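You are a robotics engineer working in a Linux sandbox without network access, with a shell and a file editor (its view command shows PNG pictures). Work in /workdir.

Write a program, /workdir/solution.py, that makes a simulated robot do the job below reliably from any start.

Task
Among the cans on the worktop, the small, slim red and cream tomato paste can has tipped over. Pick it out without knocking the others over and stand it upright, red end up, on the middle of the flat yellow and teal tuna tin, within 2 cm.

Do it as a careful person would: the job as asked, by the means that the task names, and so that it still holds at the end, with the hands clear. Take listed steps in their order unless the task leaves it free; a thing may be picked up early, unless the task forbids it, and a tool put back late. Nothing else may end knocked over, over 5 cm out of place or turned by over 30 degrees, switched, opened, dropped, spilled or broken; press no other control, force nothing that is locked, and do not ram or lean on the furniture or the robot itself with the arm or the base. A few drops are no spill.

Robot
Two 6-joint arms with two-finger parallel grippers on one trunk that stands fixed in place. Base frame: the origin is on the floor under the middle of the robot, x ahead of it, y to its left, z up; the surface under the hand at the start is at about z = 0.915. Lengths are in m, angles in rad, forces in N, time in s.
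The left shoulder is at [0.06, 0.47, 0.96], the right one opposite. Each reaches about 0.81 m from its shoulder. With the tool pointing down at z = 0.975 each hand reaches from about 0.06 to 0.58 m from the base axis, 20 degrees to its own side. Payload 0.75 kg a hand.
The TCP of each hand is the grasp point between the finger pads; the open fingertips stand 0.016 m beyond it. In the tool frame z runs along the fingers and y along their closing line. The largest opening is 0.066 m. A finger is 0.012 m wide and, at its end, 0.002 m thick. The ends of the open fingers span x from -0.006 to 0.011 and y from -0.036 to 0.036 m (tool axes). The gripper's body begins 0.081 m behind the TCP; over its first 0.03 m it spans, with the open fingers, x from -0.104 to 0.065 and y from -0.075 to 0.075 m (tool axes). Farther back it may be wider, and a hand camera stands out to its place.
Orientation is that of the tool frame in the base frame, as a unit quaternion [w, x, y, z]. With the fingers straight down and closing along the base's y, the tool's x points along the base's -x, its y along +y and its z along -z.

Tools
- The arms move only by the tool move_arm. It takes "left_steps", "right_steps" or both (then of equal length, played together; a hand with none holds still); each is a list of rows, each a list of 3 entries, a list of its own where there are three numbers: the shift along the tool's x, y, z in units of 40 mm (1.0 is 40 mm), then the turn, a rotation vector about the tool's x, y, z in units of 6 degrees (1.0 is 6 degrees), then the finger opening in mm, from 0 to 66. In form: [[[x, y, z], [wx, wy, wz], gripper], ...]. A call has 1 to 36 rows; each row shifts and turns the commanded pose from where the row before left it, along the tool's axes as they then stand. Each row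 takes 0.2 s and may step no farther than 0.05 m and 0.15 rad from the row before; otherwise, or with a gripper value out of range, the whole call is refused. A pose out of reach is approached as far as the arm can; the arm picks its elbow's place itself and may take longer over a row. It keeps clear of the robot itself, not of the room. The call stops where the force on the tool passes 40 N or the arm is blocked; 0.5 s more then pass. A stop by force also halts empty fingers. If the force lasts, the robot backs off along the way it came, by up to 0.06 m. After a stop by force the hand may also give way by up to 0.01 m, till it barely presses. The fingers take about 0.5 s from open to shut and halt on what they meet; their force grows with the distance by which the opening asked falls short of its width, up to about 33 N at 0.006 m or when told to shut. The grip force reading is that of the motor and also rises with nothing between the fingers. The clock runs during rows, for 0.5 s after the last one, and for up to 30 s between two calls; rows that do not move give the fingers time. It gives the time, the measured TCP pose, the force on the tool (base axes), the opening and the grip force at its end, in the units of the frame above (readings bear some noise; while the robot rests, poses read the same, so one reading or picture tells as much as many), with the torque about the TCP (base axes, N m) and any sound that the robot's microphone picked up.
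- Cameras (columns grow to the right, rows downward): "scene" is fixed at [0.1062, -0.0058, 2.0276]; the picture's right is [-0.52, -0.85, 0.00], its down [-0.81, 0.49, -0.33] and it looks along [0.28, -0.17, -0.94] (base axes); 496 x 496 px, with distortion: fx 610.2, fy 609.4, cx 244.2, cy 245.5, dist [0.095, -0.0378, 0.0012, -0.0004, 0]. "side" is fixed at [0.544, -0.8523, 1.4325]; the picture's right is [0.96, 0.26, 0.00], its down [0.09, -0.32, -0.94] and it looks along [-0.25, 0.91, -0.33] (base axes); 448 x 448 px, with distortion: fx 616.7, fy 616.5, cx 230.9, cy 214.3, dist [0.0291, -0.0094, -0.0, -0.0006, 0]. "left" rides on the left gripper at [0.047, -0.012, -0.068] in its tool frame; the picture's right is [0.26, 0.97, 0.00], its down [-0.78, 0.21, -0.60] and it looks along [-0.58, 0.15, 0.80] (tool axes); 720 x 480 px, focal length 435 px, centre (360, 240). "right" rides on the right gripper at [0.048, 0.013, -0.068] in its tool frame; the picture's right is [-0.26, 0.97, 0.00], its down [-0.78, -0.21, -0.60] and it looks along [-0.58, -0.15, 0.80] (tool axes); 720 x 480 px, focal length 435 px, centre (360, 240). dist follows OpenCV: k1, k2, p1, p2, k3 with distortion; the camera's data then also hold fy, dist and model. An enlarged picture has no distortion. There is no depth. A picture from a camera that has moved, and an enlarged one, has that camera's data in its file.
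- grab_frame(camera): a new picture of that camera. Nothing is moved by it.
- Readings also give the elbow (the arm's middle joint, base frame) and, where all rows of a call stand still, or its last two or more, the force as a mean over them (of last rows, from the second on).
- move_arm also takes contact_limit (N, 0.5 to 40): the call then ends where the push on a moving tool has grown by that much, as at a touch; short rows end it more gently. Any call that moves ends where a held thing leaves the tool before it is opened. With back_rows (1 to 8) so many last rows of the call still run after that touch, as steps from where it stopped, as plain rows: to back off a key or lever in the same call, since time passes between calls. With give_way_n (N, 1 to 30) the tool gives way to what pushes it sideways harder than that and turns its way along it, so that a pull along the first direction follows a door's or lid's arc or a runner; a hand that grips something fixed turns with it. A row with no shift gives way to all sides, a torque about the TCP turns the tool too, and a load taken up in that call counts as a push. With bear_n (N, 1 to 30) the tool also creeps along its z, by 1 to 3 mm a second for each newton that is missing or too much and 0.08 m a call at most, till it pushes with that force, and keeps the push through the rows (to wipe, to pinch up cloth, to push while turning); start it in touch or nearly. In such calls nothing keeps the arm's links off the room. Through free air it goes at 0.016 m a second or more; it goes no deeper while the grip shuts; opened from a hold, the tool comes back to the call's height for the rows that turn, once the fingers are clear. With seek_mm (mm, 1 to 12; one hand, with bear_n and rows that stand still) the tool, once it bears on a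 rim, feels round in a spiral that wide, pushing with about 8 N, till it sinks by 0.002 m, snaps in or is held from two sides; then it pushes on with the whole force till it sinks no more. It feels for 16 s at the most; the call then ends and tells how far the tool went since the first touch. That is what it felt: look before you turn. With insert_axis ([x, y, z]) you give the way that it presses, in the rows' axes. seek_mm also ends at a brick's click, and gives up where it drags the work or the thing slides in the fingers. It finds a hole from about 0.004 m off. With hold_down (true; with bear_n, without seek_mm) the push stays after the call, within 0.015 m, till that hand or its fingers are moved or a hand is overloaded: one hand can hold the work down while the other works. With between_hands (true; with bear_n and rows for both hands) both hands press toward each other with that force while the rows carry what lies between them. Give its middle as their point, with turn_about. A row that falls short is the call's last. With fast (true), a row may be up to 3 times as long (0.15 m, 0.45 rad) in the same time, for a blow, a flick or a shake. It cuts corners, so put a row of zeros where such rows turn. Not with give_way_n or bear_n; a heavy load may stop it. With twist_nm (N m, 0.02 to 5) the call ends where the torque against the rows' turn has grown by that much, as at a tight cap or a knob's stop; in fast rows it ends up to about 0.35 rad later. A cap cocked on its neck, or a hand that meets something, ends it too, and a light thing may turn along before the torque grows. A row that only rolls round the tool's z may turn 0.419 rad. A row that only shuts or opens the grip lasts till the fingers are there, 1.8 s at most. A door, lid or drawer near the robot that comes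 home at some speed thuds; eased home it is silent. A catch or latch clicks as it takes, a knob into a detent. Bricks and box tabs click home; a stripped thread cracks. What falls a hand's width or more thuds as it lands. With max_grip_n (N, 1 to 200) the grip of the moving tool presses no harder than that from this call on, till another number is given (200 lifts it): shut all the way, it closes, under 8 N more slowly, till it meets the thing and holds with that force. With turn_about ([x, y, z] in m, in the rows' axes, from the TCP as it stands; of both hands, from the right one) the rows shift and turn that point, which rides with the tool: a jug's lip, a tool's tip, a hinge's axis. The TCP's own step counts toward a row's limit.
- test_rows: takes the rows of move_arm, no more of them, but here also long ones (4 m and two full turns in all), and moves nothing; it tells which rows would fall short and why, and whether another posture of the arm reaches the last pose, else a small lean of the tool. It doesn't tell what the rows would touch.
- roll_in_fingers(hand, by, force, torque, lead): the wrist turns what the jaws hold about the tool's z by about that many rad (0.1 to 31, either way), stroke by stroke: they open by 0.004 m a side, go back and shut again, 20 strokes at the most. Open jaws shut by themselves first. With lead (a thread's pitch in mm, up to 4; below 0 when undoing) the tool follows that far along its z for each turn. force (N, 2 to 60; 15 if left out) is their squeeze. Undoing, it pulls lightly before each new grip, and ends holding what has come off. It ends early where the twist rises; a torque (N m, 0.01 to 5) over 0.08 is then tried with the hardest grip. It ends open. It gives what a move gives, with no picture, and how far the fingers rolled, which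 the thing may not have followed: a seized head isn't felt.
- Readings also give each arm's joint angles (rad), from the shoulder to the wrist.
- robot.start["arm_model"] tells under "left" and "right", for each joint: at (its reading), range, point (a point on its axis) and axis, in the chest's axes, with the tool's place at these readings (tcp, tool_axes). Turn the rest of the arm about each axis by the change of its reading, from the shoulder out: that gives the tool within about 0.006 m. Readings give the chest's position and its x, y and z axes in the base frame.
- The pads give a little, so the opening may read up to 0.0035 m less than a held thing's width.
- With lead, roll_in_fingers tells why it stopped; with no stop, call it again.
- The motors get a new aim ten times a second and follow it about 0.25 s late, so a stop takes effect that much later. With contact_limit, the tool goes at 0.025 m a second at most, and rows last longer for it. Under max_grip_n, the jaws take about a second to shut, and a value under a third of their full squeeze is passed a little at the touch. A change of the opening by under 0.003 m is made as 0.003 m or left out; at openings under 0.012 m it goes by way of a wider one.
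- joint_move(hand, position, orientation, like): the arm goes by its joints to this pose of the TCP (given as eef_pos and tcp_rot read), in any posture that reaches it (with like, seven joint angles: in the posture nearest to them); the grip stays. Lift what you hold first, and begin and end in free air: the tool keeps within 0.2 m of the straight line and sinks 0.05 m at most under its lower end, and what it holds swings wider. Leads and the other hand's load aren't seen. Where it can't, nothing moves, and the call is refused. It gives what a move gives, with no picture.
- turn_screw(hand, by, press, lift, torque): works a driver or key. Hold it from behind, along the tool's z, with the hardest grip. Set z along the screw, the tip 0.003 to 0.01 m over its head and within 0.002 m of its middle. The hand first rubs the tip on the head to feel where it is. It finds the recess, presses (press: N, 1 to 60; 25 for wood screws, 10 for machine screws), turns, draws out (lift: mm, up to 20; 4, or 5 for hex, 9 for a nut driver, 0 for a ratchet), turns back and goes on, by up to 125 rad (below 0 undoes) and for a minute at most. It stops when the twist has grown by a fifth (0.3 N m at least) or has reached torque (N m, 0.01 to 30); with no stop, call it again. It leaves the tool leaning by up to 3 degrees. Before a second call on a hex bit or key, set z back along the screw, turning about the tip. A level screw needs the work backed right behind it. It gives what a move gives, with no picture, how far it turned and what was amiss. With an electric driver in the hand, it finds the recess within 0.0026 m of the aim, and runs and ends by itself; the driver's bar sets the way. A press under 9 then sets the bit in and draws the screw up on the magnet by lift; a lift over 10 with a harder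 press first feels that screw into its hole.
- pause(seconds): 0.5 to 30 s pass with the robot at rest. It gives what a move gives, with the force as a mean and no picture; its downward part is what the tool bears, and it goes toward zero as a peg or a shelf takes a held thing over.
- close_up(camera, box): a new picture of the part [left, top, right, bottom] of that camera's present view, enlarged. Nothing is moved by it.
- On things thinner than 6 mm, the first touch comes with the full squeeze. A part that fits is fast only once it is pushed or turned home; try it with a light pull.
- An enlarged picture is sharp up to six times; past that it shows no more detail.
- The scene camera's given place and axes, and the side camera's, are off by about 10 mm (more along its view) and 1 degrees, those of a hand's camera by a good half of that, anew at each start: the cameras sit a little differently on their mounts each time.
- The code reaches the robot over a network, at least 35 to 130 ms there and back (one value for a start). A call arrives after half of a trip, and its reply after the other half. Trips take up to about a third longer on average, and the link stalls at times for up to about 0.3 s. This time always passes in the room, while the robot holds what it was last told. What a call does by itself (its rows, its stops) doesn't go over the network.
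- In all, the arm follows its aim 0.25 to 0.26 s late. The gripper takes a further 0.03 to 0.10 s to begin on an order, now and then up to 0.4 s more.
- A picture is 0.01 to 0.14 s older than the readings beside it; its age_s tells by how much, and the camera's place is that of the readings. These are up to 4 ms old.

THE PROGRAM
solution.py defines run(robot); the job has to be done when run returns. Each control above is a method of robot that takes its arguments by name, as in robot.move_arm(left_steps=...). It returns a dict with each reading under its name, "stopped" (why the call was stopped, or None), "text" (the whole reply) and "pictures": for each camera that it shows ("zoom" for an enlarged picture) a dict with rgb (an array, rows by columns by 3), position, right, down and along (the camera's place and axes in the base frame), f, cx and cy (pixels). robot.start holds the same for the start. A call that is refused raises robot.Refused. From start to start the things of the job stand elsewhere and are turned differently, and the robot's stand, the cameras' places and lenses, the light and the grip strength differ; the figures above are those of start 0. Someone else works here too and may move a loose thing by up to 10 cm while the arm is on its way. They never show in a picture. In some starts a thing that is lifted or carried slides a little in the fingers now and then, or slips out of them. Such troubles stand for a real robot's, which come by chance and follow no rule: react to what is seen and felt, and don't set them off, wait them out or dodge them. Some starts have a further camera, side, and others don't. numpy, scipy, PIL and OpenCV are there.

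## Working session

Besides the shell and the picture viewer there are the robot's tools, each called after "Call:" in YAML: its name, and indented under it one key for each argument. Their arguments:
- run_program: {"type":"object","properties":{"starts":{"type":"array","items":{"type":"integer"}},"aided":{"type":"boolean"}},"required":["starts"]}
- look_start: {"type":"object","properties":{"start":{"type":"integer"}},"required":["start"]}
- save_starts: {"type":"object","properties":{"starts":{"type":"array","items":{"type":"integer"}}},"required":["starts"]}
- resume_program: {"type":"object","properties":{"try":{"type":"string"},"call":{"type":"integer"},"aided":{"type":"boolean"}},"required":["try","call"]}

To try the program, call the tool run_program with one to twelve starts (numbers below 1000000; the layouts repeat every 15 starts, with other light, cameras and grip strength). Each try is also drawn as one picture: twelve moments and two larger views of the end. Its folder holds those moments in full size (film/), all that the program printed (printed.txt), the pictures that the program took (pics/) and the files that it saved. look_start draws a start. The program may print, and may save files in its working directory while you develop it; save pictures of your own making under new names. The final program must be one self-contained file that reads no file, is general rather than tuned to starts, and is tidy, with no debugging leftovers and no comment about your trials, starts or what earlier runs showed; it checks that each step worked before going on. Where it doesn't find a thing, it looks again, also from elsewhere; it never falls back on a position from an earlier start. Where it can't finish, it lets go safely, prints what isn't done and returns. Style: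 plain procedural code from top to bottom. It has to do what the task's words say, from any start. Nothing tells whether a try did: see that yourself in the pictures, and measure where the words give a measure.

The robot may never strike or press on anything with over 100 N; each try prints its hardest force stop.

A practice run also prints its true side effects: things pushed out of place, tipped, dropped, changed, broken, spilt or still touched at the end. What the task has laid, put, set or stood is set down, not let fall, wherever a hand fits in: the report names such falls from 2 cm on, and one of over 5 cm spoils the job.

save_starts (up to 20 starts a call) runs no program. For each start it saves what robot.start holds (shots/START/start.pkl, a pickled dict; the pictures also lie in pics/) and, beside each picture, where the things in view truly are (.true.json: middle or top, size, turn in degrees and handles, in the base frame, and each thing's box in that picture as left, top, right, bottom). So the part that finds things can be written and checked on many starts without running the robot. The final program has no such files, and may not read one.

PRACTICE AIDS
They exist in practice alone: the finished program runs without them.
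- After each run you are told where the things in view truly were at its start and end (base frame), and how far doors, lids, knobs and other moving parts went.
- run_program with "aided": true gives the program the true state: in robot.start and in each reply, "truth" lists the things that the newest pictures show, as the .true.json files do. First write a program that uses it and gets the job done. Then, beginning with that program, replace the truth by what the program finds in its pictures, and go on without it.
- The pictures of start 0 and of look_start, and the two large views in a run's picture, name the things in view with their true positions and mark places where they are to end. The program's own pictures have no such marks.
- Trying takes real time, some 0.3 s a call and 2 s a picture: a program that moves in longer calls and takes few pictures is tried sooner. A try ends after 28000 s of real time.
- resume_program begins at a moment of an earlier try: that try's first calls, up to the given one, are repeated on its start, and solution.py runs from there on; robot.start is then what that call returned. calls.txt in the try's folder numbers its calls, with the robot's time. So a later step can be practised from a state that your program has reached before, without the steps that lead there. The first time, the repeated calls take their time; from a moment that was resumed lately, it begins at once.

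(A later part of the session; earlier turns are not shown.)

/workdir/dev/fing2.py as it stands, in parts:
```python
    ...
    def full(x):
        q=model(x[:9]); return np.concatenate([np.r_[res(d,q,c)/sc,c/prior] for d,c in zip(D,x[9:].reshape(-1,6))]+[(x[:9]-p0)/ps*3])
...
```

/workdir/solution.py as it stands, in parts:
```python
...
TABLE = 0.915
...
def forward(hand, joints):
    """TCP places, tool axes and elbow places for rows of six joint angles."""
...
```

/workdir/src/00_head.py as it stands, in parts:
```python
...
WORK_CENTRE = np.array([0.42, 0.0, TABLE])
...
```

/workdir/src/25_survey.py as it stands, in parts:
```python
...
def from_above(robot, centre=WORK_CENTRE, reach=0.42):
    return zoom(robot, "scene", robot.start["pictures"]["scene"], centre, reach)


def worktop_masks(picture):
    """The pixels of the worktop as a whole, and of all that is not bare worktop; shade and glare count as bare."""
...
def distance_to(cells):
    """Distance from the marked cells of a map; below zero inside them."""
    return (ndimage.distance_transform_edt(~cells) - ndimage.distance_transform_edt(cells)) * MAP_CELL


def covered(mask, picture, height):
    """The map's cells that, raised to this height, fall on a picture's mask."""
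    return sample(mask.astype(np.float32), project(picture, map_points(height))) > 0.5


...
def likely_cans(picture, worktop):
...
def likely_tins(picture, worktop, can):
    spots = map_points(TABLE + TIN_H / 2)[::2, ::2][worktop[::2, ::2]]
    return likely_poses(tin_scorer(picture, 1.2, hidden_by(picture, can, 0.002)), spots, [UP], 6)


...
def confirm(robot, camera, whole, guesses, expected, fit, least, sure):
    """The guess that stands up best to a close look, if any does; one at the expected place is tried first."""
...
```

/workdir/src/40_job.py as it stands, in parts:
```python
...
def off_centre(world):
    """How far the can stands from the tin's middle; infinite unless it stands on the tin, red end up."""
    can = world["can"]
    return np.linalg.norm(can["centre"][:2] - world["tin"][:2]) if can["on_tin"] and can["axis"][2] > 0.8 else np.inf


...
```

View /workdir/pics/m.png

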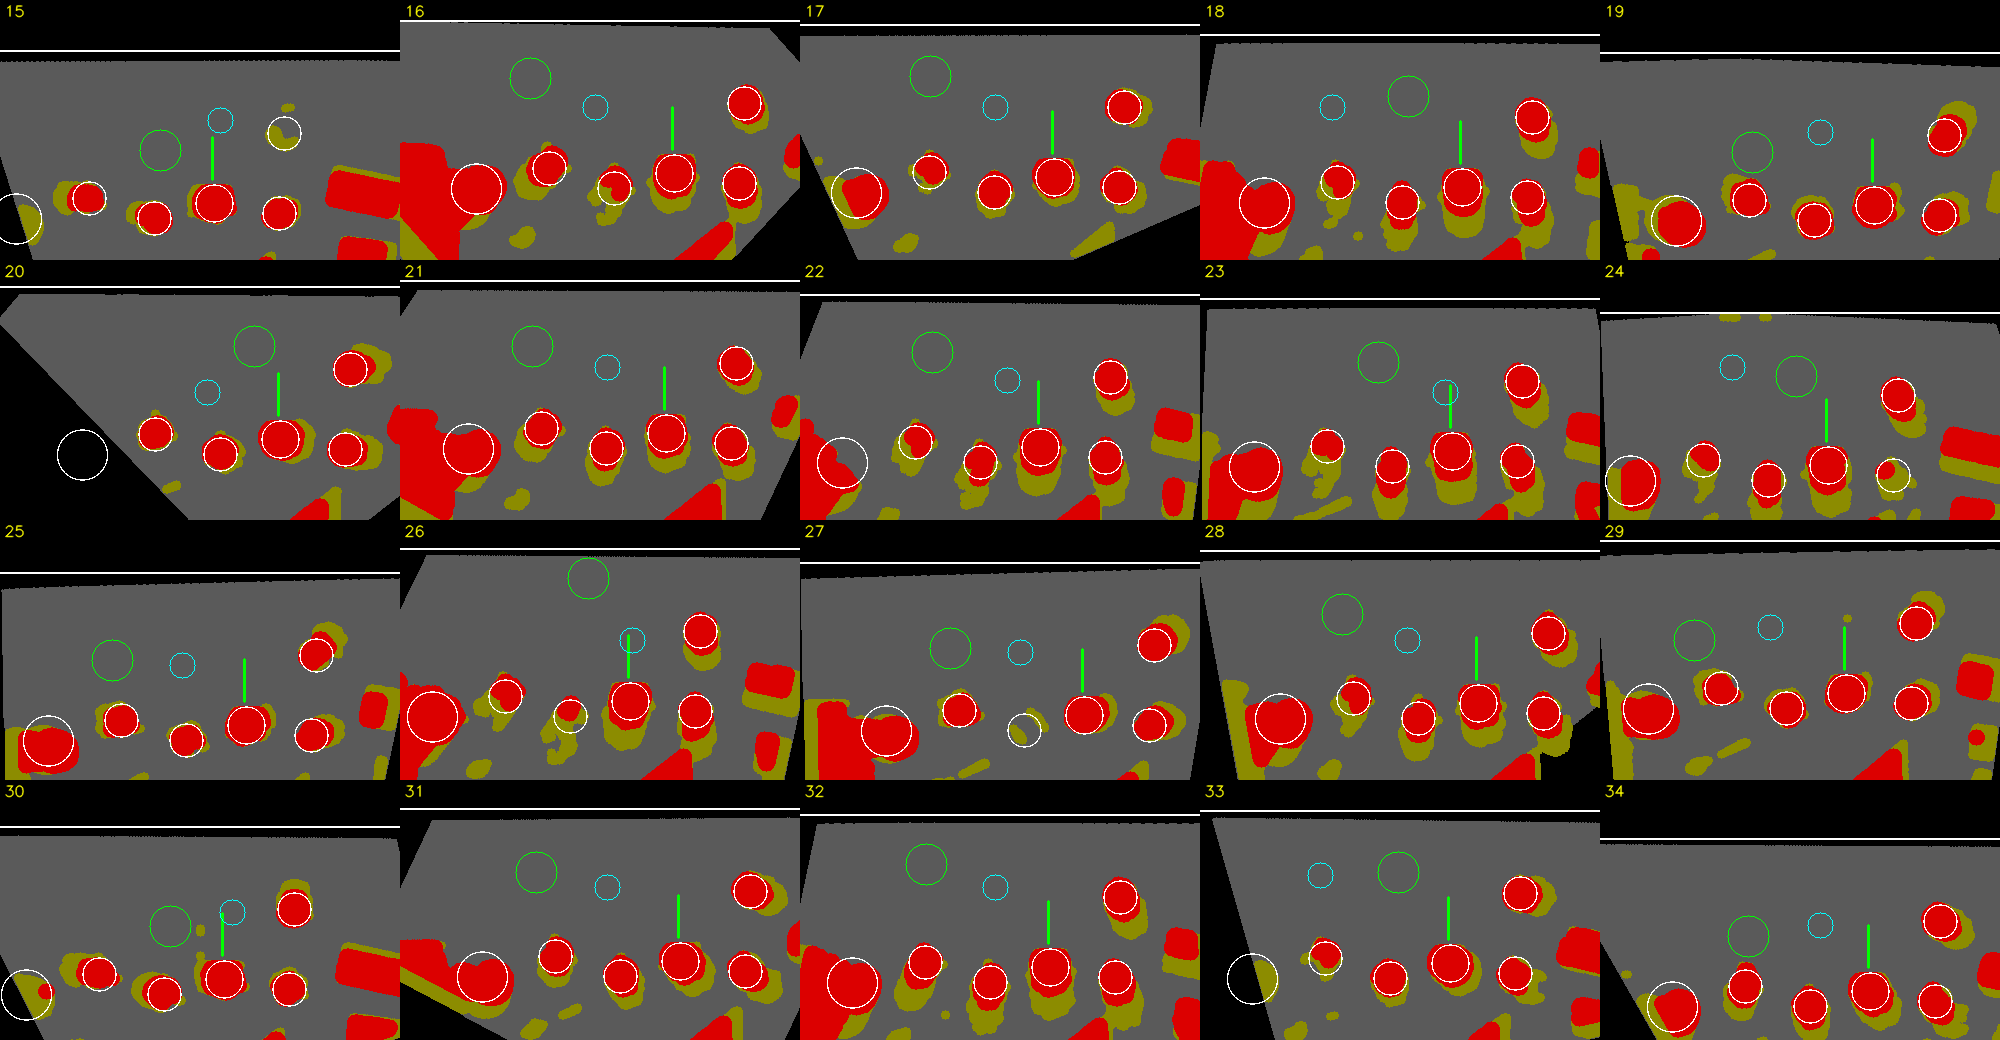

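```bash
cd /workdir && cat > dev/wrap.py <<'EOF'


# ======== dev logging
import pickle as _pk, time as _tm
np.set_printoptions(precision=4,suppress=True,linewidth=200)
_LOG=[]; _OUT=[]; _T={}; _now=[0.0]
def say(*a): _OUT.append('%6.1f '%_now[0]+' '.join(str(x) for x in a))
class _Proxy:
    def __init__(s,r): s.r=r; s.start=r.start; s.Refused=r.Refused; _T.update({t['name']:t for t in r.start.get('truth',[])})
    def __getattr__(s,n):
        def call(**k):
            r=getattr(s.r,n)(**k)
            if 'time' in r: _now[0]=r['time']
            _T.update({t['name']:t for t in r.get('truth',None) or []})
            if r.get('stopped'): say('STOP',r['stopped'])
            for p in (r.get('pictures') or {}).values(): _LOG.append(dict(tag=k.get('camera'),pic=p,truth={n:_T.get(n) for n in('tomato paste can','tuna can')},fits=[],t=_now[0]))
            return r
        return call
def _tr():
    c=_T.get('tomato paste can'); return '' if not c else f"TRUE {c['centre']} tilt {c['tilt']} tin {_T['tuna can']['centre']}"
def _spy(name,show):
    f=globals()[name]
    def g(*a,**k):
        t0=_tm.process_time(); r=f(*a,**k); show(r,_tm.process_time()-t0,*a,**k); return r
    globals()[name]=g
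def _fit(kind):
    def show(r,dt,pic,guess,*a,**k):
        _LOG[-1]['fits'].append(dict(kind=kind,pose=r,guess=guess,cam={n:v for n,v in pic.items() if n!='rgb'}))
        say(f"#{len(_LOG)-1}",kind,'%.2f'%r['score'],'%.2f'%r.get('look',guess.get('score',0)),r['centre'],r['axis'].round(2),'d',((r['centre']-guess['centre'])*1000).round().astype(int))
    return show
for _n,_k in (('fit_can','can'),('fit_tin','tin'),('fit_can_near','near')): _spy(_n,_fit(_k))
def _move(m,dt,world):
    P=forward(m['hand'],m['across'])[0]; ang=lambda v: int(round(np.degrees(np.arctan2(v[1],v[0])))) if abs(v[2])<0.5 else 'v%.0f'%np.degrees(np.arccos(-v[2]))
    say(f"MOVE {m['hand']} lean {np.degrees(m['grasp']['lean']):.0f} from {ang(m['grasp']['toward'])} to {ang(m['release']['toward'])} goal {m['goal']['centre']} lift {P[1]-P[0]} {dt:.1f}s")
_spy('choose_move',_move)
def _sv(w,dt,*a): say('SURVEY',w['can']['centre'],w['can']['axis'].round(2),'tin',w['tin'],'off',off_centre(w),_tr()); _LOG[-1]['world']={k:(v.astype(np.float16) if k.startswith('to_') else v) for k,v in w.items()}
_spy('survey',_sv)
_spy('see_held',lambda r,dt,robot,state,h: say('held',(state[h]['held']['centre']*1000).round(),'%.0f'%np.degrees(np.arctan2(-state[h]['held']['axis'][2],-state[h]['held']['axis'][0])),'w',state[h]['width']))
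_z=[0]
_lt=lower_to_touch
def lower_to_touch(robot,state,h,depth):
    p=state[h]['place']; r=_lt(robot,state,h,depth); say('lower',r,((state[h]['place']-p)*1000).round(1)); return r
_print=print
def print(*a): say('PRINT',*a,_tr()); _print(*a)
_run=run
def run(robot):
    try: _run(_Proxy(robot))
    finally: _pk.dump(_LOG,open('log.pkl','wb')); open('out.txt','w').write('\n'.join(_OUT)+'\n')
EOF
cat > dev/only_survey.py <<'EOF'
def _run(robot):
    ov=from_above(robot); top,th=worktop_masks(ov); wt=distance_to(covered(top,ov,TABLE))<0.02; whole=robot.start['pictures']['scene']; no=np.full(3,np.inf)
    say(_tr())
    can=confirm(robot,'scene',whole,likely_cans(ov,wt)[:8],no,fit_can,0,9)
    tin=confirm(robot,'scene',whole,likely_tins(ov,wt,can)[:5],no,partial(fit_tin,can=can),0,9)
    for dx,dy in ((0,0.15),(0,-0.15)): from_above(robot,WORK_CENTRE+[dx,dy,0],0.22)
EOF
cat > build.sh <<'EOF'
#!/bin/bash
# build.sh [dev files...]: solution.py = src/*.py + dev files
cd /workdir; cat src/*.py "$@" > solution.py; python3 -c "import ast;ast.parse(open('solution.py').read())" && wc -l solution.py
EOF
chmod +x build.sh; ./build.sh dev/wrap.py dev/only_survey.py
```

```text
1034 solution.py
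```

Call:
run_program:
  starts: [15,27,26,24,12,19,29,22]
  aided: true

```text
start 15: the program ran to its end; ended at 9 s after 16 calls; force stops 0; side effects: none; picture: runs/010_start15/film.png
truly, at the start (base frame, m): tomato paste can middle [0.48, 0.006, 0.942], turned -90.0 degrees; tuna can middle [0.464, -0.099, 0.935], turned 79.0 degrees; buckle middle [0.425, 0.455, 0.92], turned -60.0 degrees; brass key middle [0.392, 0.554, 0.916], turned to -0.0 degrees (shut -70.0, open 70.0); steel key middle [0.428, 0.532, 0.916], turned to -0.0 degrees (shut -70.0, open 70.0); house keys middle [0.42, 0.56, 0.916], turned -100.0 degrees; gum pack flap middle [0.411, 0.647, 0.939], turned to -0.0 degrees (shut 0.0, open 150.0); gum pack middle [0.411, 0.665, 0.932], turned -98.0 degrees; dark coffee pod middle [0.589, -0.508, 0.939], turned -73.0 degrees; mild coffee pod middle [0.588, -0.564, 0.939], turned -102.0 degrees; phone middle [0.55, 0.32, 0.92], turned -12.0 degrees; memory stick middle [0.507, 0.67, 0.919], turned -125.0 degrees; white mug middle [0.601, -0.386, 0.961], turned -120.0 degrees; cherry fizz can middle [0.43, 0.15, 0.976], turned -90.0 degrees; coffee pod tray middle [0.59, -0.57, 0.926], turned -90.0 degrees; decaf coffee pod middle [0.586, -0.62, 0.939], turned -96.0 degrees
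truly, at the end (base frame, m): tomato paste can middle [0.48, 0.006, 0.942], turned -90.0 degrees; tuna can middle [0.464, -0.099, 0.935], turned 79.0 degrees; buckle middle [0.425, 0.455, 0.92], turned -60.0 degrees; brass key middle [0.392, 0.554, 0.916], turned to -0.0 degrees (shut -70.0, open 70.0); steel key middle [0.428, 0.532, 0.916], turned to -0.0 degrees (shut -70.0, open 70.0); house keys middle [0.42, 0.56, 0.916], turned -100.0 degrees; gum pack flap middle [0.411, 0.647, 0.939], turned to -0.0 degrees (shut 0.0, open 150.0); gum pack middle [0.411, 0.665, 0.932], turned -98.0 degrees; dark coffee pod middle [0.589, -0.508, 0.939], turned -73.0 degrees; mild coffee pod middle [0.588, -0.564, 0.939], turned -102.0 degrees; phone middle [0.55, 0.32, 0.92], turned -12.0 degrees; memory stick middle [0.507, 0.67, 0.919], turned -125.0 degrees; white mug middle [0.601, -0.386, 0.961], turned -120.0 degrees; cherry fizz can middle [0.43, 0.15, 0.976], turned -90.0 degrees; coffee pod tray middle [0.59, -0.57, 0.926], turned -90.0 degrees; decaf coffee pod middle [0.586, -0.62, 0.939], turned -96.0 degrees
truly, parts that move: brass key turns from -70 (shut) to 70 (open) degrees: -0 at the start, -0 to -0 on the way, -0 at the end; steel key turns from -70 (shut) to 70 (open) degrees: -0 at the start, -0 to -0 on the way, -0 at the end; gum pack flap turns from 0 (shut) to 150 (open) degrees: -0 at the start, -0 to -0 on the way, -0 at the end

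start 27: the program ran to its end; ended at 9 s after 16 calls; force stops 0; side effects: none; picture: runs/010_start27/film.png
truly, at the start (base frame, m): tomato paste can middle [0.48, 0.106, 0.942], turned -90.0 degrees; tuna can middle [0.436, -0.161, 0.935], turned -139.0 degrees; buckle middle [0.425, 0.555, 0.92], turned -60.0 degrees; cherry fizz can middle [0.43, 0.25, 0.976], turned -90.0 degrees; brass key middle [0.392, 0.654, 0.916], turned to -0.0 degrees (shut -70.0, open 70.0); steel key middle [0.428, 0.632, 0.916], turned to -0.0 degrees (shut -70.0, open 70.0); phone middle [0.55, 0.42, 0.92], turned -12.0 degrees; mild coffee pod middle [0.588, -0.464, 0.939], turned -102.0 degrees; decaf coffee pod middle [0.586, -0.52, 0.939], turned -96.0 degrees; dark coffee pod middle [0.589, -0.408, 0.939], turned -73.0 degrees; gum pack flap middle [0.411, 0.747, 0.939], turned to -0.0 degrees (shut 0.0, open 150.0); coffee pod tray middle [0.59, -0.47, 0.926], turned -90.0 degrees; gum pack middle [0.411, 0.765, 0.932], turned -98.0 degrees; iced tea can middle [0.59, 0.24, 0.976], turned -90.0 degrees; blue mug middle [0.589, -0.663, 0.961], turned 110.0 degrees; white mug middle [0.601, -0.286, 0.961], turned -120.0 degrees
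truly, at the end (base frame, m): tomato paste can middle [0.48, 0.106, 0.942], turned -90.0 degrees; tuna can middle [0.436, -0.161, 0.935], turned -139.0 degrees; buckle middle [0.425, 0.555, 0.92], turned -60.0 degrees; cherry fizz can middle [0.43, 0.25, 0.976], turned -90.0 degrees; brass key middle [0.392, 0.654, 0.916], turned to -0.0 degrees (shut -70.0, open 70.0); steel key middle [0.428, 0.632, 0.916], turned to -0.0 degrees (shut -70.0, open 70.0); phone middle [0.55, 0.42, 0.92], turned -12.0 degrees; mild coffee pod middle [0.588, -0.464, 0.939], turned -102.0 degrees; decaf coffee pod middle [0.586, -0.52, 0.939], turned -96.0 degrees; dark coffee pod middle [0.589, -0.408, 0.939], turned -73.0 degrees; gum pack flap middle [0.411, 0.747, 0.939], turned to -0.0 degrees (shut 0.0, open 150.0); coffee pod tray middle [0.59, -0.47, 0.926], turned -90.0 degrees; gum pack middle [0.411, 0.765, 0.932], turned -98.0 degrees; iced tea can middle [0.59, 0.24, 0.976], turned -90.0 degrees; blue mug middle [0.589, -0.663, 0.961], turned 110.0 degrees; white mug middle [0.601, -0.286, 0.961], turned -120.0 degrees
truly, parts that move: brass key turns from -70 (shut) to 70 (open) degrees: -0 at the start, -0 to -0 on the way, -0 at the end; steel key turns from -70 (shut) to 70 (open) degrees: -0 at the start, -0 to -0 on the way, -0 at the end; gum pack flap turns from 0 (shut) to 150 (open) degrees: -0 at the start, -0 to -0 on the way, -0 at the end

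start 26: the program ran to its end; ended at 9 s after 16 calls; force stops 0; side effects: none; picture: runs/010_start26/film.png
truly, at the start (base frame, m): tomato paste can middle [0.43, 0.006, 0.942], turned -90.0 degrees; tuna can middle [0.277, -0.079, 0.935], turned -107.0 degrees; buckle middle [0.375, 0.455, 0.92], turned -60.0 degrees; brass key middle [0.342, 0.554, 0.916], turned to -0.0 degrees (shut -70.0, open 70.0); steel key middle [0.378, 0.532, 0.916], turned to -0.0 degrees (shut -70.0, open 70.0); house keys middle [0.37, 0.56, 0.916], turned -100.0 degrees; gum pack flap middle [0.361, 0.647, 0.939], turned to -0.0 degrees (shut 0.0, open 150.0); gum pack middle [0.361, 0.665, 0.932], turned -98.0 degrees; dark coffee pod middle [0.539, -0.508, 0.939], turned -73.0 degrees; mild coffee pod middle [0.538, -0.564, 0.939], turned -102.0 degrees; white mug middle [0.551, -0.386, 0.961], turned -120.0 degrees; phone middle [0.5, 0.32, 0.92], turned -12.0 degrees; coffee pod tray middle [0.54, -0.57, 0.926], turned -90.0 degrees; decaf coffee pod middle [0.536, -0.62, 0.939], turned -96.0 degrees; ginger soda can middle [0.51, -0.24, 0.976], turned -90.0 degrees; lanyard middle [0.521, 0.626, 0.92]
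truly, at the end (base frame, m): tomato paste can middle [0.43, 0.006, 0.942], turned -90.0 degrees; tuna can middle [0.277, -0.079, 0.935], turned -107.0 degrees; buckle middle [0.375, 0.455, 0.92], turned -60.0 degrees; brass key middle [0.342, 0.554, 0.916], turned to -0.0 degrees (shut -70.0, open 70.0); steel key middle [0.378, 0.532, 0.916], turned to -0.0 degrees (shut -70.0, open 70.0); house keys middle [0.37, 0.56, 0.916], turned -100.0 degrees; gum pack flap middle [0.361, 0.647, 0.939], turned to -0.0 degrees (shut 0.0, open 150.0); gum pack middle [0.361, 0.665, 0.932], turned -98.0 degrees; dark coffee pod middle [0.539, -0.508, 0.939], turned -73.0 degrees; mild coffee pod middle [0.538, -0.564, 0.939], turned -102.0 degrees; white mug middle [0.551, -0.386, 0.961], turned -120.0 degrees; phone middle [0.5, 0.32, 0.92], turned -12.0 degrees; coffee pod tray middle [0.54, -0.57, 0.926], turned -90.0 degrees; decaf coffee pod middle [0.536, -0.62, 0.939], turned -96.0 degrees; ginger soda can middle [0.51, -0.24, 0.976], turned -90.0 degrees; lanyard middle [0.521, 0.626, 0.92]
truly, parts that move: brass key turns from -70 (shut) to 70 (open) degrees: -0 at the start, -0 to -0 on the way, -0 at the end; steel key turns from -70 (shut) to 70 (open) degrees: -0 at the start, -0 to -0 on the way, -0 at the end; gum pack flap turns from 0 (shut) to 150 (open) degrees: -0 at the start, -0 to -0 on the way, -0 at the end

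start 24: the program ran to its end; ended at 9 s after 16 calls; force stops 0; side effects: none; picture: runs/010_start24/film.png
truly, at the start (base frame, m): tomato paste can middle [0.48, 0.006, 0.942], turned -90.0 degrees; tuna can middle [0.391, -0.053, 0.935], turned 35.0 degrees; buckle middle [0.425, 0.455, 0.92], turned -60.0 degrees; brass key middle [0.392, 0.554, 0.916], turned to -0.0 degrees (shut -70.0, open 70.0); steel key middle [0.428, 0.532, 0.916], turned to -0.0 degrees (shut -70.0, open 70.0); house keys middle [0.42, 0.56, 0.916], turned -100.0 degrees; gum pack flap middle [0.411, 0.647, 0.939], turned to -0.0 degrees (shut 0.0, open 150.0); gum pack middle [0.411, 0.665, 0.932], turned -98.0 degrees; dark coffee pod middle [0.589, -0.508, 0.939], turned -73.0 degrees; mild coffee pod middle [0.588, -0.564, 0.939], turned -102.0 degrees; phone middle [0.55, 0.32, 0.92], turned -12.0 degrees; memory stick middle [0.507, 0.67, 0.919], turned -125.0 degrees; white mug middle [0.601, -0.386, 0.961], turned -120.0 degrees; coffee pod tray middle [0.59, -0.57, 0.926], turned -90.0 degrees; decaf coffee pod middle [0.586, -0.62, 0.939], turned -96.0 degrees; ginger soda can middle [0.56, -0.24, 0.976], turned -90.0 degrees
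truly, at the end (base frame, m): tomato paste can middle [0.48, 0.006, 0.942], turned -90.0 degrees; tuna can middle [0.391, -0.053, 0.935], turned 35.0 degrees; buckle middle [0.425, 0.455, 0.92], turned -60.0 degrees; brass key middle [0.392, 0.554, 0.916], turned to -0.0 degrees (shut -70.0, open 70.0); steel key middle [0.428, 0.532, 0.916], turned to -0.0 degrees (shut -70.0, open 70.0); house keys middle [0.42, 0.56, 0.916], turned -100.0 degrees; gum pack flap middle [0.411, 0.647, 0.939], turned to -0.0 degrees (shut 0.0, open 150.0); gum pack middle [0.411, 0.665, 0.932], turned -98.0 degrees; dark coffee pod middle [0.589, -0.508, 0.939], turned -73.0 degrees; mild coffee pod middle [0.588, -0.564, 0.939], turned -102.0 degrees; phone middle [0.55, 0.32, 0.92], turned -12.0 degrees; memory stick middle [0.507, 0.67, 0.919], turned -125.0 degrees; white mug middle [0.601, -0.386, 0.961], turned -120.0 degrees; coffee pod tray middle [0.59, -0.57, 0.926], turned -90.0 degrees; decaf coffee pod middle [0.586, -0.62, 0.939], turned -96.0 degrees; ginger soda can middle [0.56, -0.24, 0.976], turned -90.0 degrees
truly, parts that move: brass key turns from -70 (shut) to 70 (open) degrees: -0 at the start, -0 to -0 on the way, -0 at the end; steel key turns from -70 (shut) to 70 (open) degrees: -0 at the start, -0 to -0 on the way, -0 at the end; gum pack flap turns from 0 (shut) to 150 (open) degrees: -0 at the start, -0 to -0 on the way, -0 at the end

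start 12: the program ran to its end; ended at 9 s after 16 calls; force stops 0; side effects: none; picture: runs/010_start12/film.png
truly, at the start (base frame, m): tomato paste can middle [0.48, 0.106, 0.942], turned -90.0 degrees; tuna can middle [0.436, -0.161, 0.935], turned -139.0 degrees; buckle middle [0.425, 0.555, 0.92], turned -60.0 degrees; cherry fizz can middle [0.43, 0.25, 0.976], turned -90.0 degrees; brass key middle [0.392, 0.654, 0.916], turned to -0.0 degrees (shut -70.0, open 70.0); steel key middle [0.428, 0.632, 0.916], turned to -0.0 degrees (shut -70.0, open 70.0); house keys middle [0.42, 0.66, 0.916], turned -100.0 degrees; phone middle [0.55, 0.42, 0.92], turned -12.0 degrees; mild coffee pod middle [0.588, -0.464, 0.939], turned -102.0 degrees; decaf coffee pod middle [0.586, -0.52, 0.939], turned -96.0 degrees; dark coffee pod middle [0.589, -0.408, 0.939], turned -73.0 degrees; gum pack flap middle [0.411, 0.747, 0.939], turned to -0.0 degrees (shut 0.0, open 150.0); coffee pod tray middle [0.59, -0.47, 0.926], turned -90.0 degrees; gum pack middle [0.411, 0.765, 0.932], turned -98.0 degrees; iced tea can middle [0.59, 0.24, 0.976], turned -90.0 degrees; blue mug middle [0.589, -0.663, 0.961], turned 110.0 degrees
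truly, at the end (base frame, m): tomato paste can middle [0.48, 0.106, 0.942], turned -90.0 degrees; tuna can middle [0.436, -0.161, 0.935], turned -139.0 degrees; buckle middle [0.425, 0.555, 0.92], turned -60.0 degrees; cherry fizz can middle [0.43, 0.25, 0.976], turned -90.0 degrees; brass key middle [0.392, 0.654, 0.916], turned to -0.0 degrees (shut -70.0, open 70.0); steel key middle [0.428, 0.632, 0.916], turned to -0.0 degrees (shut -70.0, open 70.0); house keys middle [0.42, 0.66, 0.916], turned -100.0 degrees; phone middle [0.55, 0.42, 0.92], turned -12.0 degrees; mild coffee pod middle [0.588, -0.464, 0.939], turned -102.0 degrees; decaf coffee pod middle [0.586, -0.52, 0.939], turned -96.0 degrees; dark coffee pod middle [0.589, -0.408, 0.939], turned -73.0 degrees; gum pack flap middle [0.411, 0.747, 0.939], turned to -0.0 degrees (shut 0.0, open 150.0); coffee pod tray middle [0.59, -0.47, 0.926], turned -90.0 degrees; gum pack middle [0.411, 0.765, 0.932], turned -98.0 degrees; iced tea can middle [0.59, 0.24, 0.976], turned -90.0 degrees; blue mug middle [0.589, -0.663, 0.961], turned 110.0 degrees
truly, parts that move: brass key turns from -70 (shut) to 70 (open) degrees: -0 at the start, -0 to -0 on the way, -0 at the end; steel key turns from -70 (shut) to 70 (open) degrees: -0 at the start, -0 to -0 on the way, -0 at the end; gum pack flap turns from 0 (shut) to 150 (open) degrees: -0 at the start, -0 to -0 on the way, -0 at the end

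start 19: the program ran to its end; ended at 9 s after 16 calls; force stops 0; side effects: none; picture: runs/010_start19/film.png
truly, at the start (base frame, m): tomato paste can middle [0.48, 0.106, 0.942], turned -90.0 degrees; tuna can middle [0.46, -0.133, 0.935], turned -84.0 degrees; buckle middle [0.425, 0.555, 0.92], turned -60.0 degrees; cherry fizz can middle [0.43, 0.25, 0.976], turned -90.0 degrees; brass key middle [0.392, 0.654, 0.916], turned to -0.0 degrees (shut -70.0, open 70.0); steel key middle [0.428, 0.632, 0.916], turned to -0.0 degrees (shut -70.0, open 70.0); phone middle [0.55, 0.42, 0.92], turned -12.0 degrees; mild coffee pod middle [0.588, -0.464, 0.939], turned -102.0 degrees; decaf coffee pod middle [0.586, -0.52, 0.939], turned -96.0 degrees; dark coffee pod middle [0.589, -0.408, 0.939], turned -73.0 degrees; gum pack flap middle [0.411, 0.747, 0.939], turned to -0.0 degrees (shut 0.0, open 150.0); coffee pod tray middle [0.59, -0.47, 0.926], turned -90.0 degrees; gum pack middle [0.411, 0.765, 0.932], turned -98.0 degrees; blue mug middle [0.589, -0.663, 0.961], turned 110.0 degrees; iced tea can middle [0.59, 0.24, 0.976], turned -90.0 degrees; white mug middle [0.601, -0.286, 0.961], turned -120.0 degrees
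truly, at the end (base frame, m): tomato paste can middle [0.48, 0.106, 0.942], turned -90.0 degrees; tuna can middle [0.46, -0.133, 0.935], turned -84.0 degrees; buckle middle [0.425, 0.555, 0.92], turned -60.0 degrees; cherry fizz can middle [0.43, 0.25, 0.976], turned -90.0 degrees; brass key middle [0.392, 0.654, 0.916], turned to -0.0 degrees (shut -70.0, open 70.0); steel key middle [0.428, 0.632, 0.916], turned to -0.0 degrees (shut -70.0, open 70.0); phone middle [0.55, 0.42, 0.92], turned -12.0 degrees; mild coffee pod middle [0.588, -0.464, 0.939], turned -102.0 degrees; decaf coffee pod middle [0.586, -0.52, 0.939], turned -96.0 degrees; dark coffee pod middle [0.589, -0.408, 0.939], turned -73.0 degrees; gum pack flap middle [0.411, 0.747, 0.939], turned to -0.0 degrees (shut 0.0, open 150.0); coffee pod tray middle [0.59, -0.47, 0.926], turned -90.0 degrees; gum pack middle [0.411, 0.765, 0.932], turned -98.0 degrees; blue mug middle [0.589, -0.663, 0.961], turned 110.0 degrees; iced tea can middle [0.59, 0.24, 0.976], turned -90.0 degrees; white mug middle [0.601, -0.286, 0.961], turned -120.0 degrees
truly, parts that move: brass key turns from -70 (shut) to 70 (open) degrees: -0 at the start, -0 to -0 on the way, -0 at the end; steel key turns from -70 (shut) to 70 (open) degrees: -0 at the start, -0 to -0 on the way, -0 at the end; gum pack flap turns from 0 (shut) to 150 (open) degrees: -0 at the start, -0 to -0 on the way, -0 at the end

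start 29: the program ran to its end; ended at 9 s after 16 calls; force stops 0; side effects: none; picture: runs/010_start29/film.png
truly, at the start (base frame, m): tomato paste can middle [0.43, 0.056, 0.942], turned -90.0 degrees; tuna can middle [0.408, -0.243, 0.935], turned 64.0 degrees; buckle middle [0.375, 0.505, 0.92], turned -60.0 degrees; steel key middle [0.378, 0.582, 0.916], turned to -0.0 degrees (shut -70.0, open 70.0); brass key middle [0.342, 0.604, 0.916], turned to -0.0 degrees (shut -70.0, open 70.0); house keys middle [0.37, 0.61, 0.916], turned -100.0 degrees; gum pack flap middle [0.361, 0.697, 0.939], turned to -0.0 degrees (shut 0.0, open 150.0); dark coffee pod middle [0.539, -0.458, 0.939], turned -73.0 degrees; mild coffee pod middle [0.538, -0.514, 0.939], turned -102.0 degrees; phone middle [0.5, 0.37, 0.92], turned -12.0 degrees; cherry fizz can middle [0.38, 0.2, 0.976], turned -90.0 degrees; decaf coffee pod middle [0.536, -0.57, 0.939], turned -96.0 degrees; coffee pod tray middle [0.54, -0.52, 0.926], turned -90.0 degrees; gum pack middle [0.361, 0.715, 0.932], turned -98.0 degrees; white mug middle [0.551, -0.336, 0.961], turned -120.0 degrees; coffee maker lid middle [0.679, -0.44, 1.141], turned to -0.0 degrees (shut 0.0, open 85.0)
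truly, at the end (base frame, m): tomato paste can middle [0.43, 0.056, 0.942], turned -90.0 degrees; tuna can middle [0.408, -0.243, 0.935], turned 64.0 degrees; buckle middle [0.375, 0.505, 0.92], turned -60.0 degrees; steel key middle [0.378, 0.582, 0.916], turned to -0.0 degrees (shut -70.0, open 70.0); brass key middle [0.342, 0.604, 0.916], turned to -0.0 degrees (shut -70.0, open 70.0); house keys middle [0.37, 0.61, 0.916], turned -100.0 degrees; gum pack flap middle [0.361, 0.697, 0.939], turned to -0.0 degrees (shut 0.0, open 150.0); dark coffee pod middle [0.539, -0.458, 0.939], turned -73.0 degrees; mild coffee pod middle [0.538, -0.514, 0.939], turned -102.0 degrees; phone middle [0.5, 0.37, 0.92], turned -12.0 degrees; cherry fizz can middle [0.38, 0.2, 0.976], turned -90.0 degrees; decaf coffee pod middle [0.536, -0.57, 0.939], turned -96.0 degrees; coffee pod tray middle [0.54, -0.52, 0.926], turned -90.0 degrees; gum pack middle [0.361, 0.715, 0.932], turned -98.0 degrees; white mug middle [0.551, -0.336, 0.961], turned -120.0 degrees; coffee maker lid middle [0.679, -0.44, 1.141], turned to -0.0 degrees (shut 0.0, open 85.0)
truly, parts that move: steel key turns from -70 (shut) to 70 (open) degrees: -0 at the start, -0 to -0 on the way, -0 at the end; brass key turns from -70 (shut) to 70 (open) degrees: -0 at the start, -0 to -0 on the way, -0 at the end; gum pack flap turns from 0 (shut) to 150 (open) degrees: -0 at the start, -0 to -0 on the way, -0 at the end; coffee maker lid turns from 0 (shut) to 85 (open) degrees: -0 at the start, -0 to -0 on the way, -0 at the end

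start 22: the program ran to its end; ended at 9 s after 16 calls; force stops 0; side effects: none; picture: runs/010_start22/film.png
truly, at the start (base frame, m): tomato paste can middle [0.43, 0.056, 0.942], turned -90.0 degrees; tuna can middle [0.336, -0.16, 0.935], turned -20.0 degrees; buckle middle [0.375, 0.505, 0.92], turned -60.0 degrees; steel key middle [0.378, 0.582, 0.916], turned to -0.0 degrees (shut -70.0, open 70.0); brass key middle [0.342, 0.604, 0.916], turned to -0.0 degrees (shut -70.0, open 70.0); house keys middle [0.37, 0.61, 0.916], turned -100.0 degrees; coffee maker brew button middle [0.609, -0.484, 1.111], slid to -0.0 (shut 0.0, open 0.002); gum pack flap middle [0.361, 0.697, 0.939], turned to -0.0 degrees (shut 0.0, open 150.0); dark coffee pod middle [0.539, -0.458, 0.939], turned -73.0 degrees; mild coffee pod middle [0.538, -0.514, 0.939], turned -102.0 degrees; phone middle [0.5, 0.37, 0.92], turned -12.0 degrees; decaf coffee pod middle [0.536, -0.57, 0.939], turned -96.0 degrees; cherry fizz can middle [0.38, 0.2, 0.976], turned -90.0 degrees; coffee pod tray middle [0.54, -0.52, 0.926], turned -90.0 degrees; gum pack middle [0.361, 0.715, 0.932], turned -98.0 degrees; white mug middle [0.551, -0.336, 0.961], turned -120.0 degrees
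truly, at the end (base frame, m): tomato paste can middle [0.43, 0.056, 0.942], turned -90.0 degrees; tuna can middle [0.336, -0.16, 0.935], turned -20.0 degrees; buckle middle [0.375, 0.505, 0.92], turned -60.0 degrees; steel key middle [0.378, 0.582, 0.916], turned to -0.0 degrees (shut -70.0, open 70.0); brass key middle [0.342, 0.604, 0.916], turned to -0.0 degrees (shut -70.0, open 70.0); house keys middle [0.37, 0.61, 0.916], turned -100.0 degrees; coffee maker brew button middle [0.609, -0.484, 1.111], slid to -0.0 (shut 0.0, open 0.002); gum pack flap middle [0.361, 0.697, 0.939], turned to -0.0 degrees (shut 0.0, open 150.0); dark coffee pod middle [0.539, -0.458, 0.939], turned -73.0 degrees; mild coffee pod middle [0.538, -0.514, 0.939], turned -102.0 degrees; phone middle [0.5, 0.37, 0.92], turned -12.0 degrees; decaf coffee pod middle [0.536, -0.57, 0.939], turned -96.0 degrees; cherry fizz can middle [0.38, 0.2, 0.976], turned -90.0 degrees; coffee pod tray middle [0.54, -0.52, 0.926], turned -90.0 degrees; gum pack middle [0.361, 0.715, 0.932], turned -98.0 degrees; white mug middle [0.551, -0.336, 0.961], turned -120.0 degrees
truly, parts that move: steel key turns from -70 (shut) to 70 (open) degrees: -0 at the start, -0 to -0 on the way, -0 at the end; brass key turns from -70 (shut) to 70 (open) degrees: -0 at the start, -0 to -0 on the way, -0 at the end; coffee maker brew button slides from 0 (shut) to 2 (open) mm: -0 at the start, -0 to -0 on the way, -0 at the end; gum pack flap turns from 0 (shut) to 150 (open) degrees: -0 at the start, -0 to -0 on the way, -0 at the end
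```

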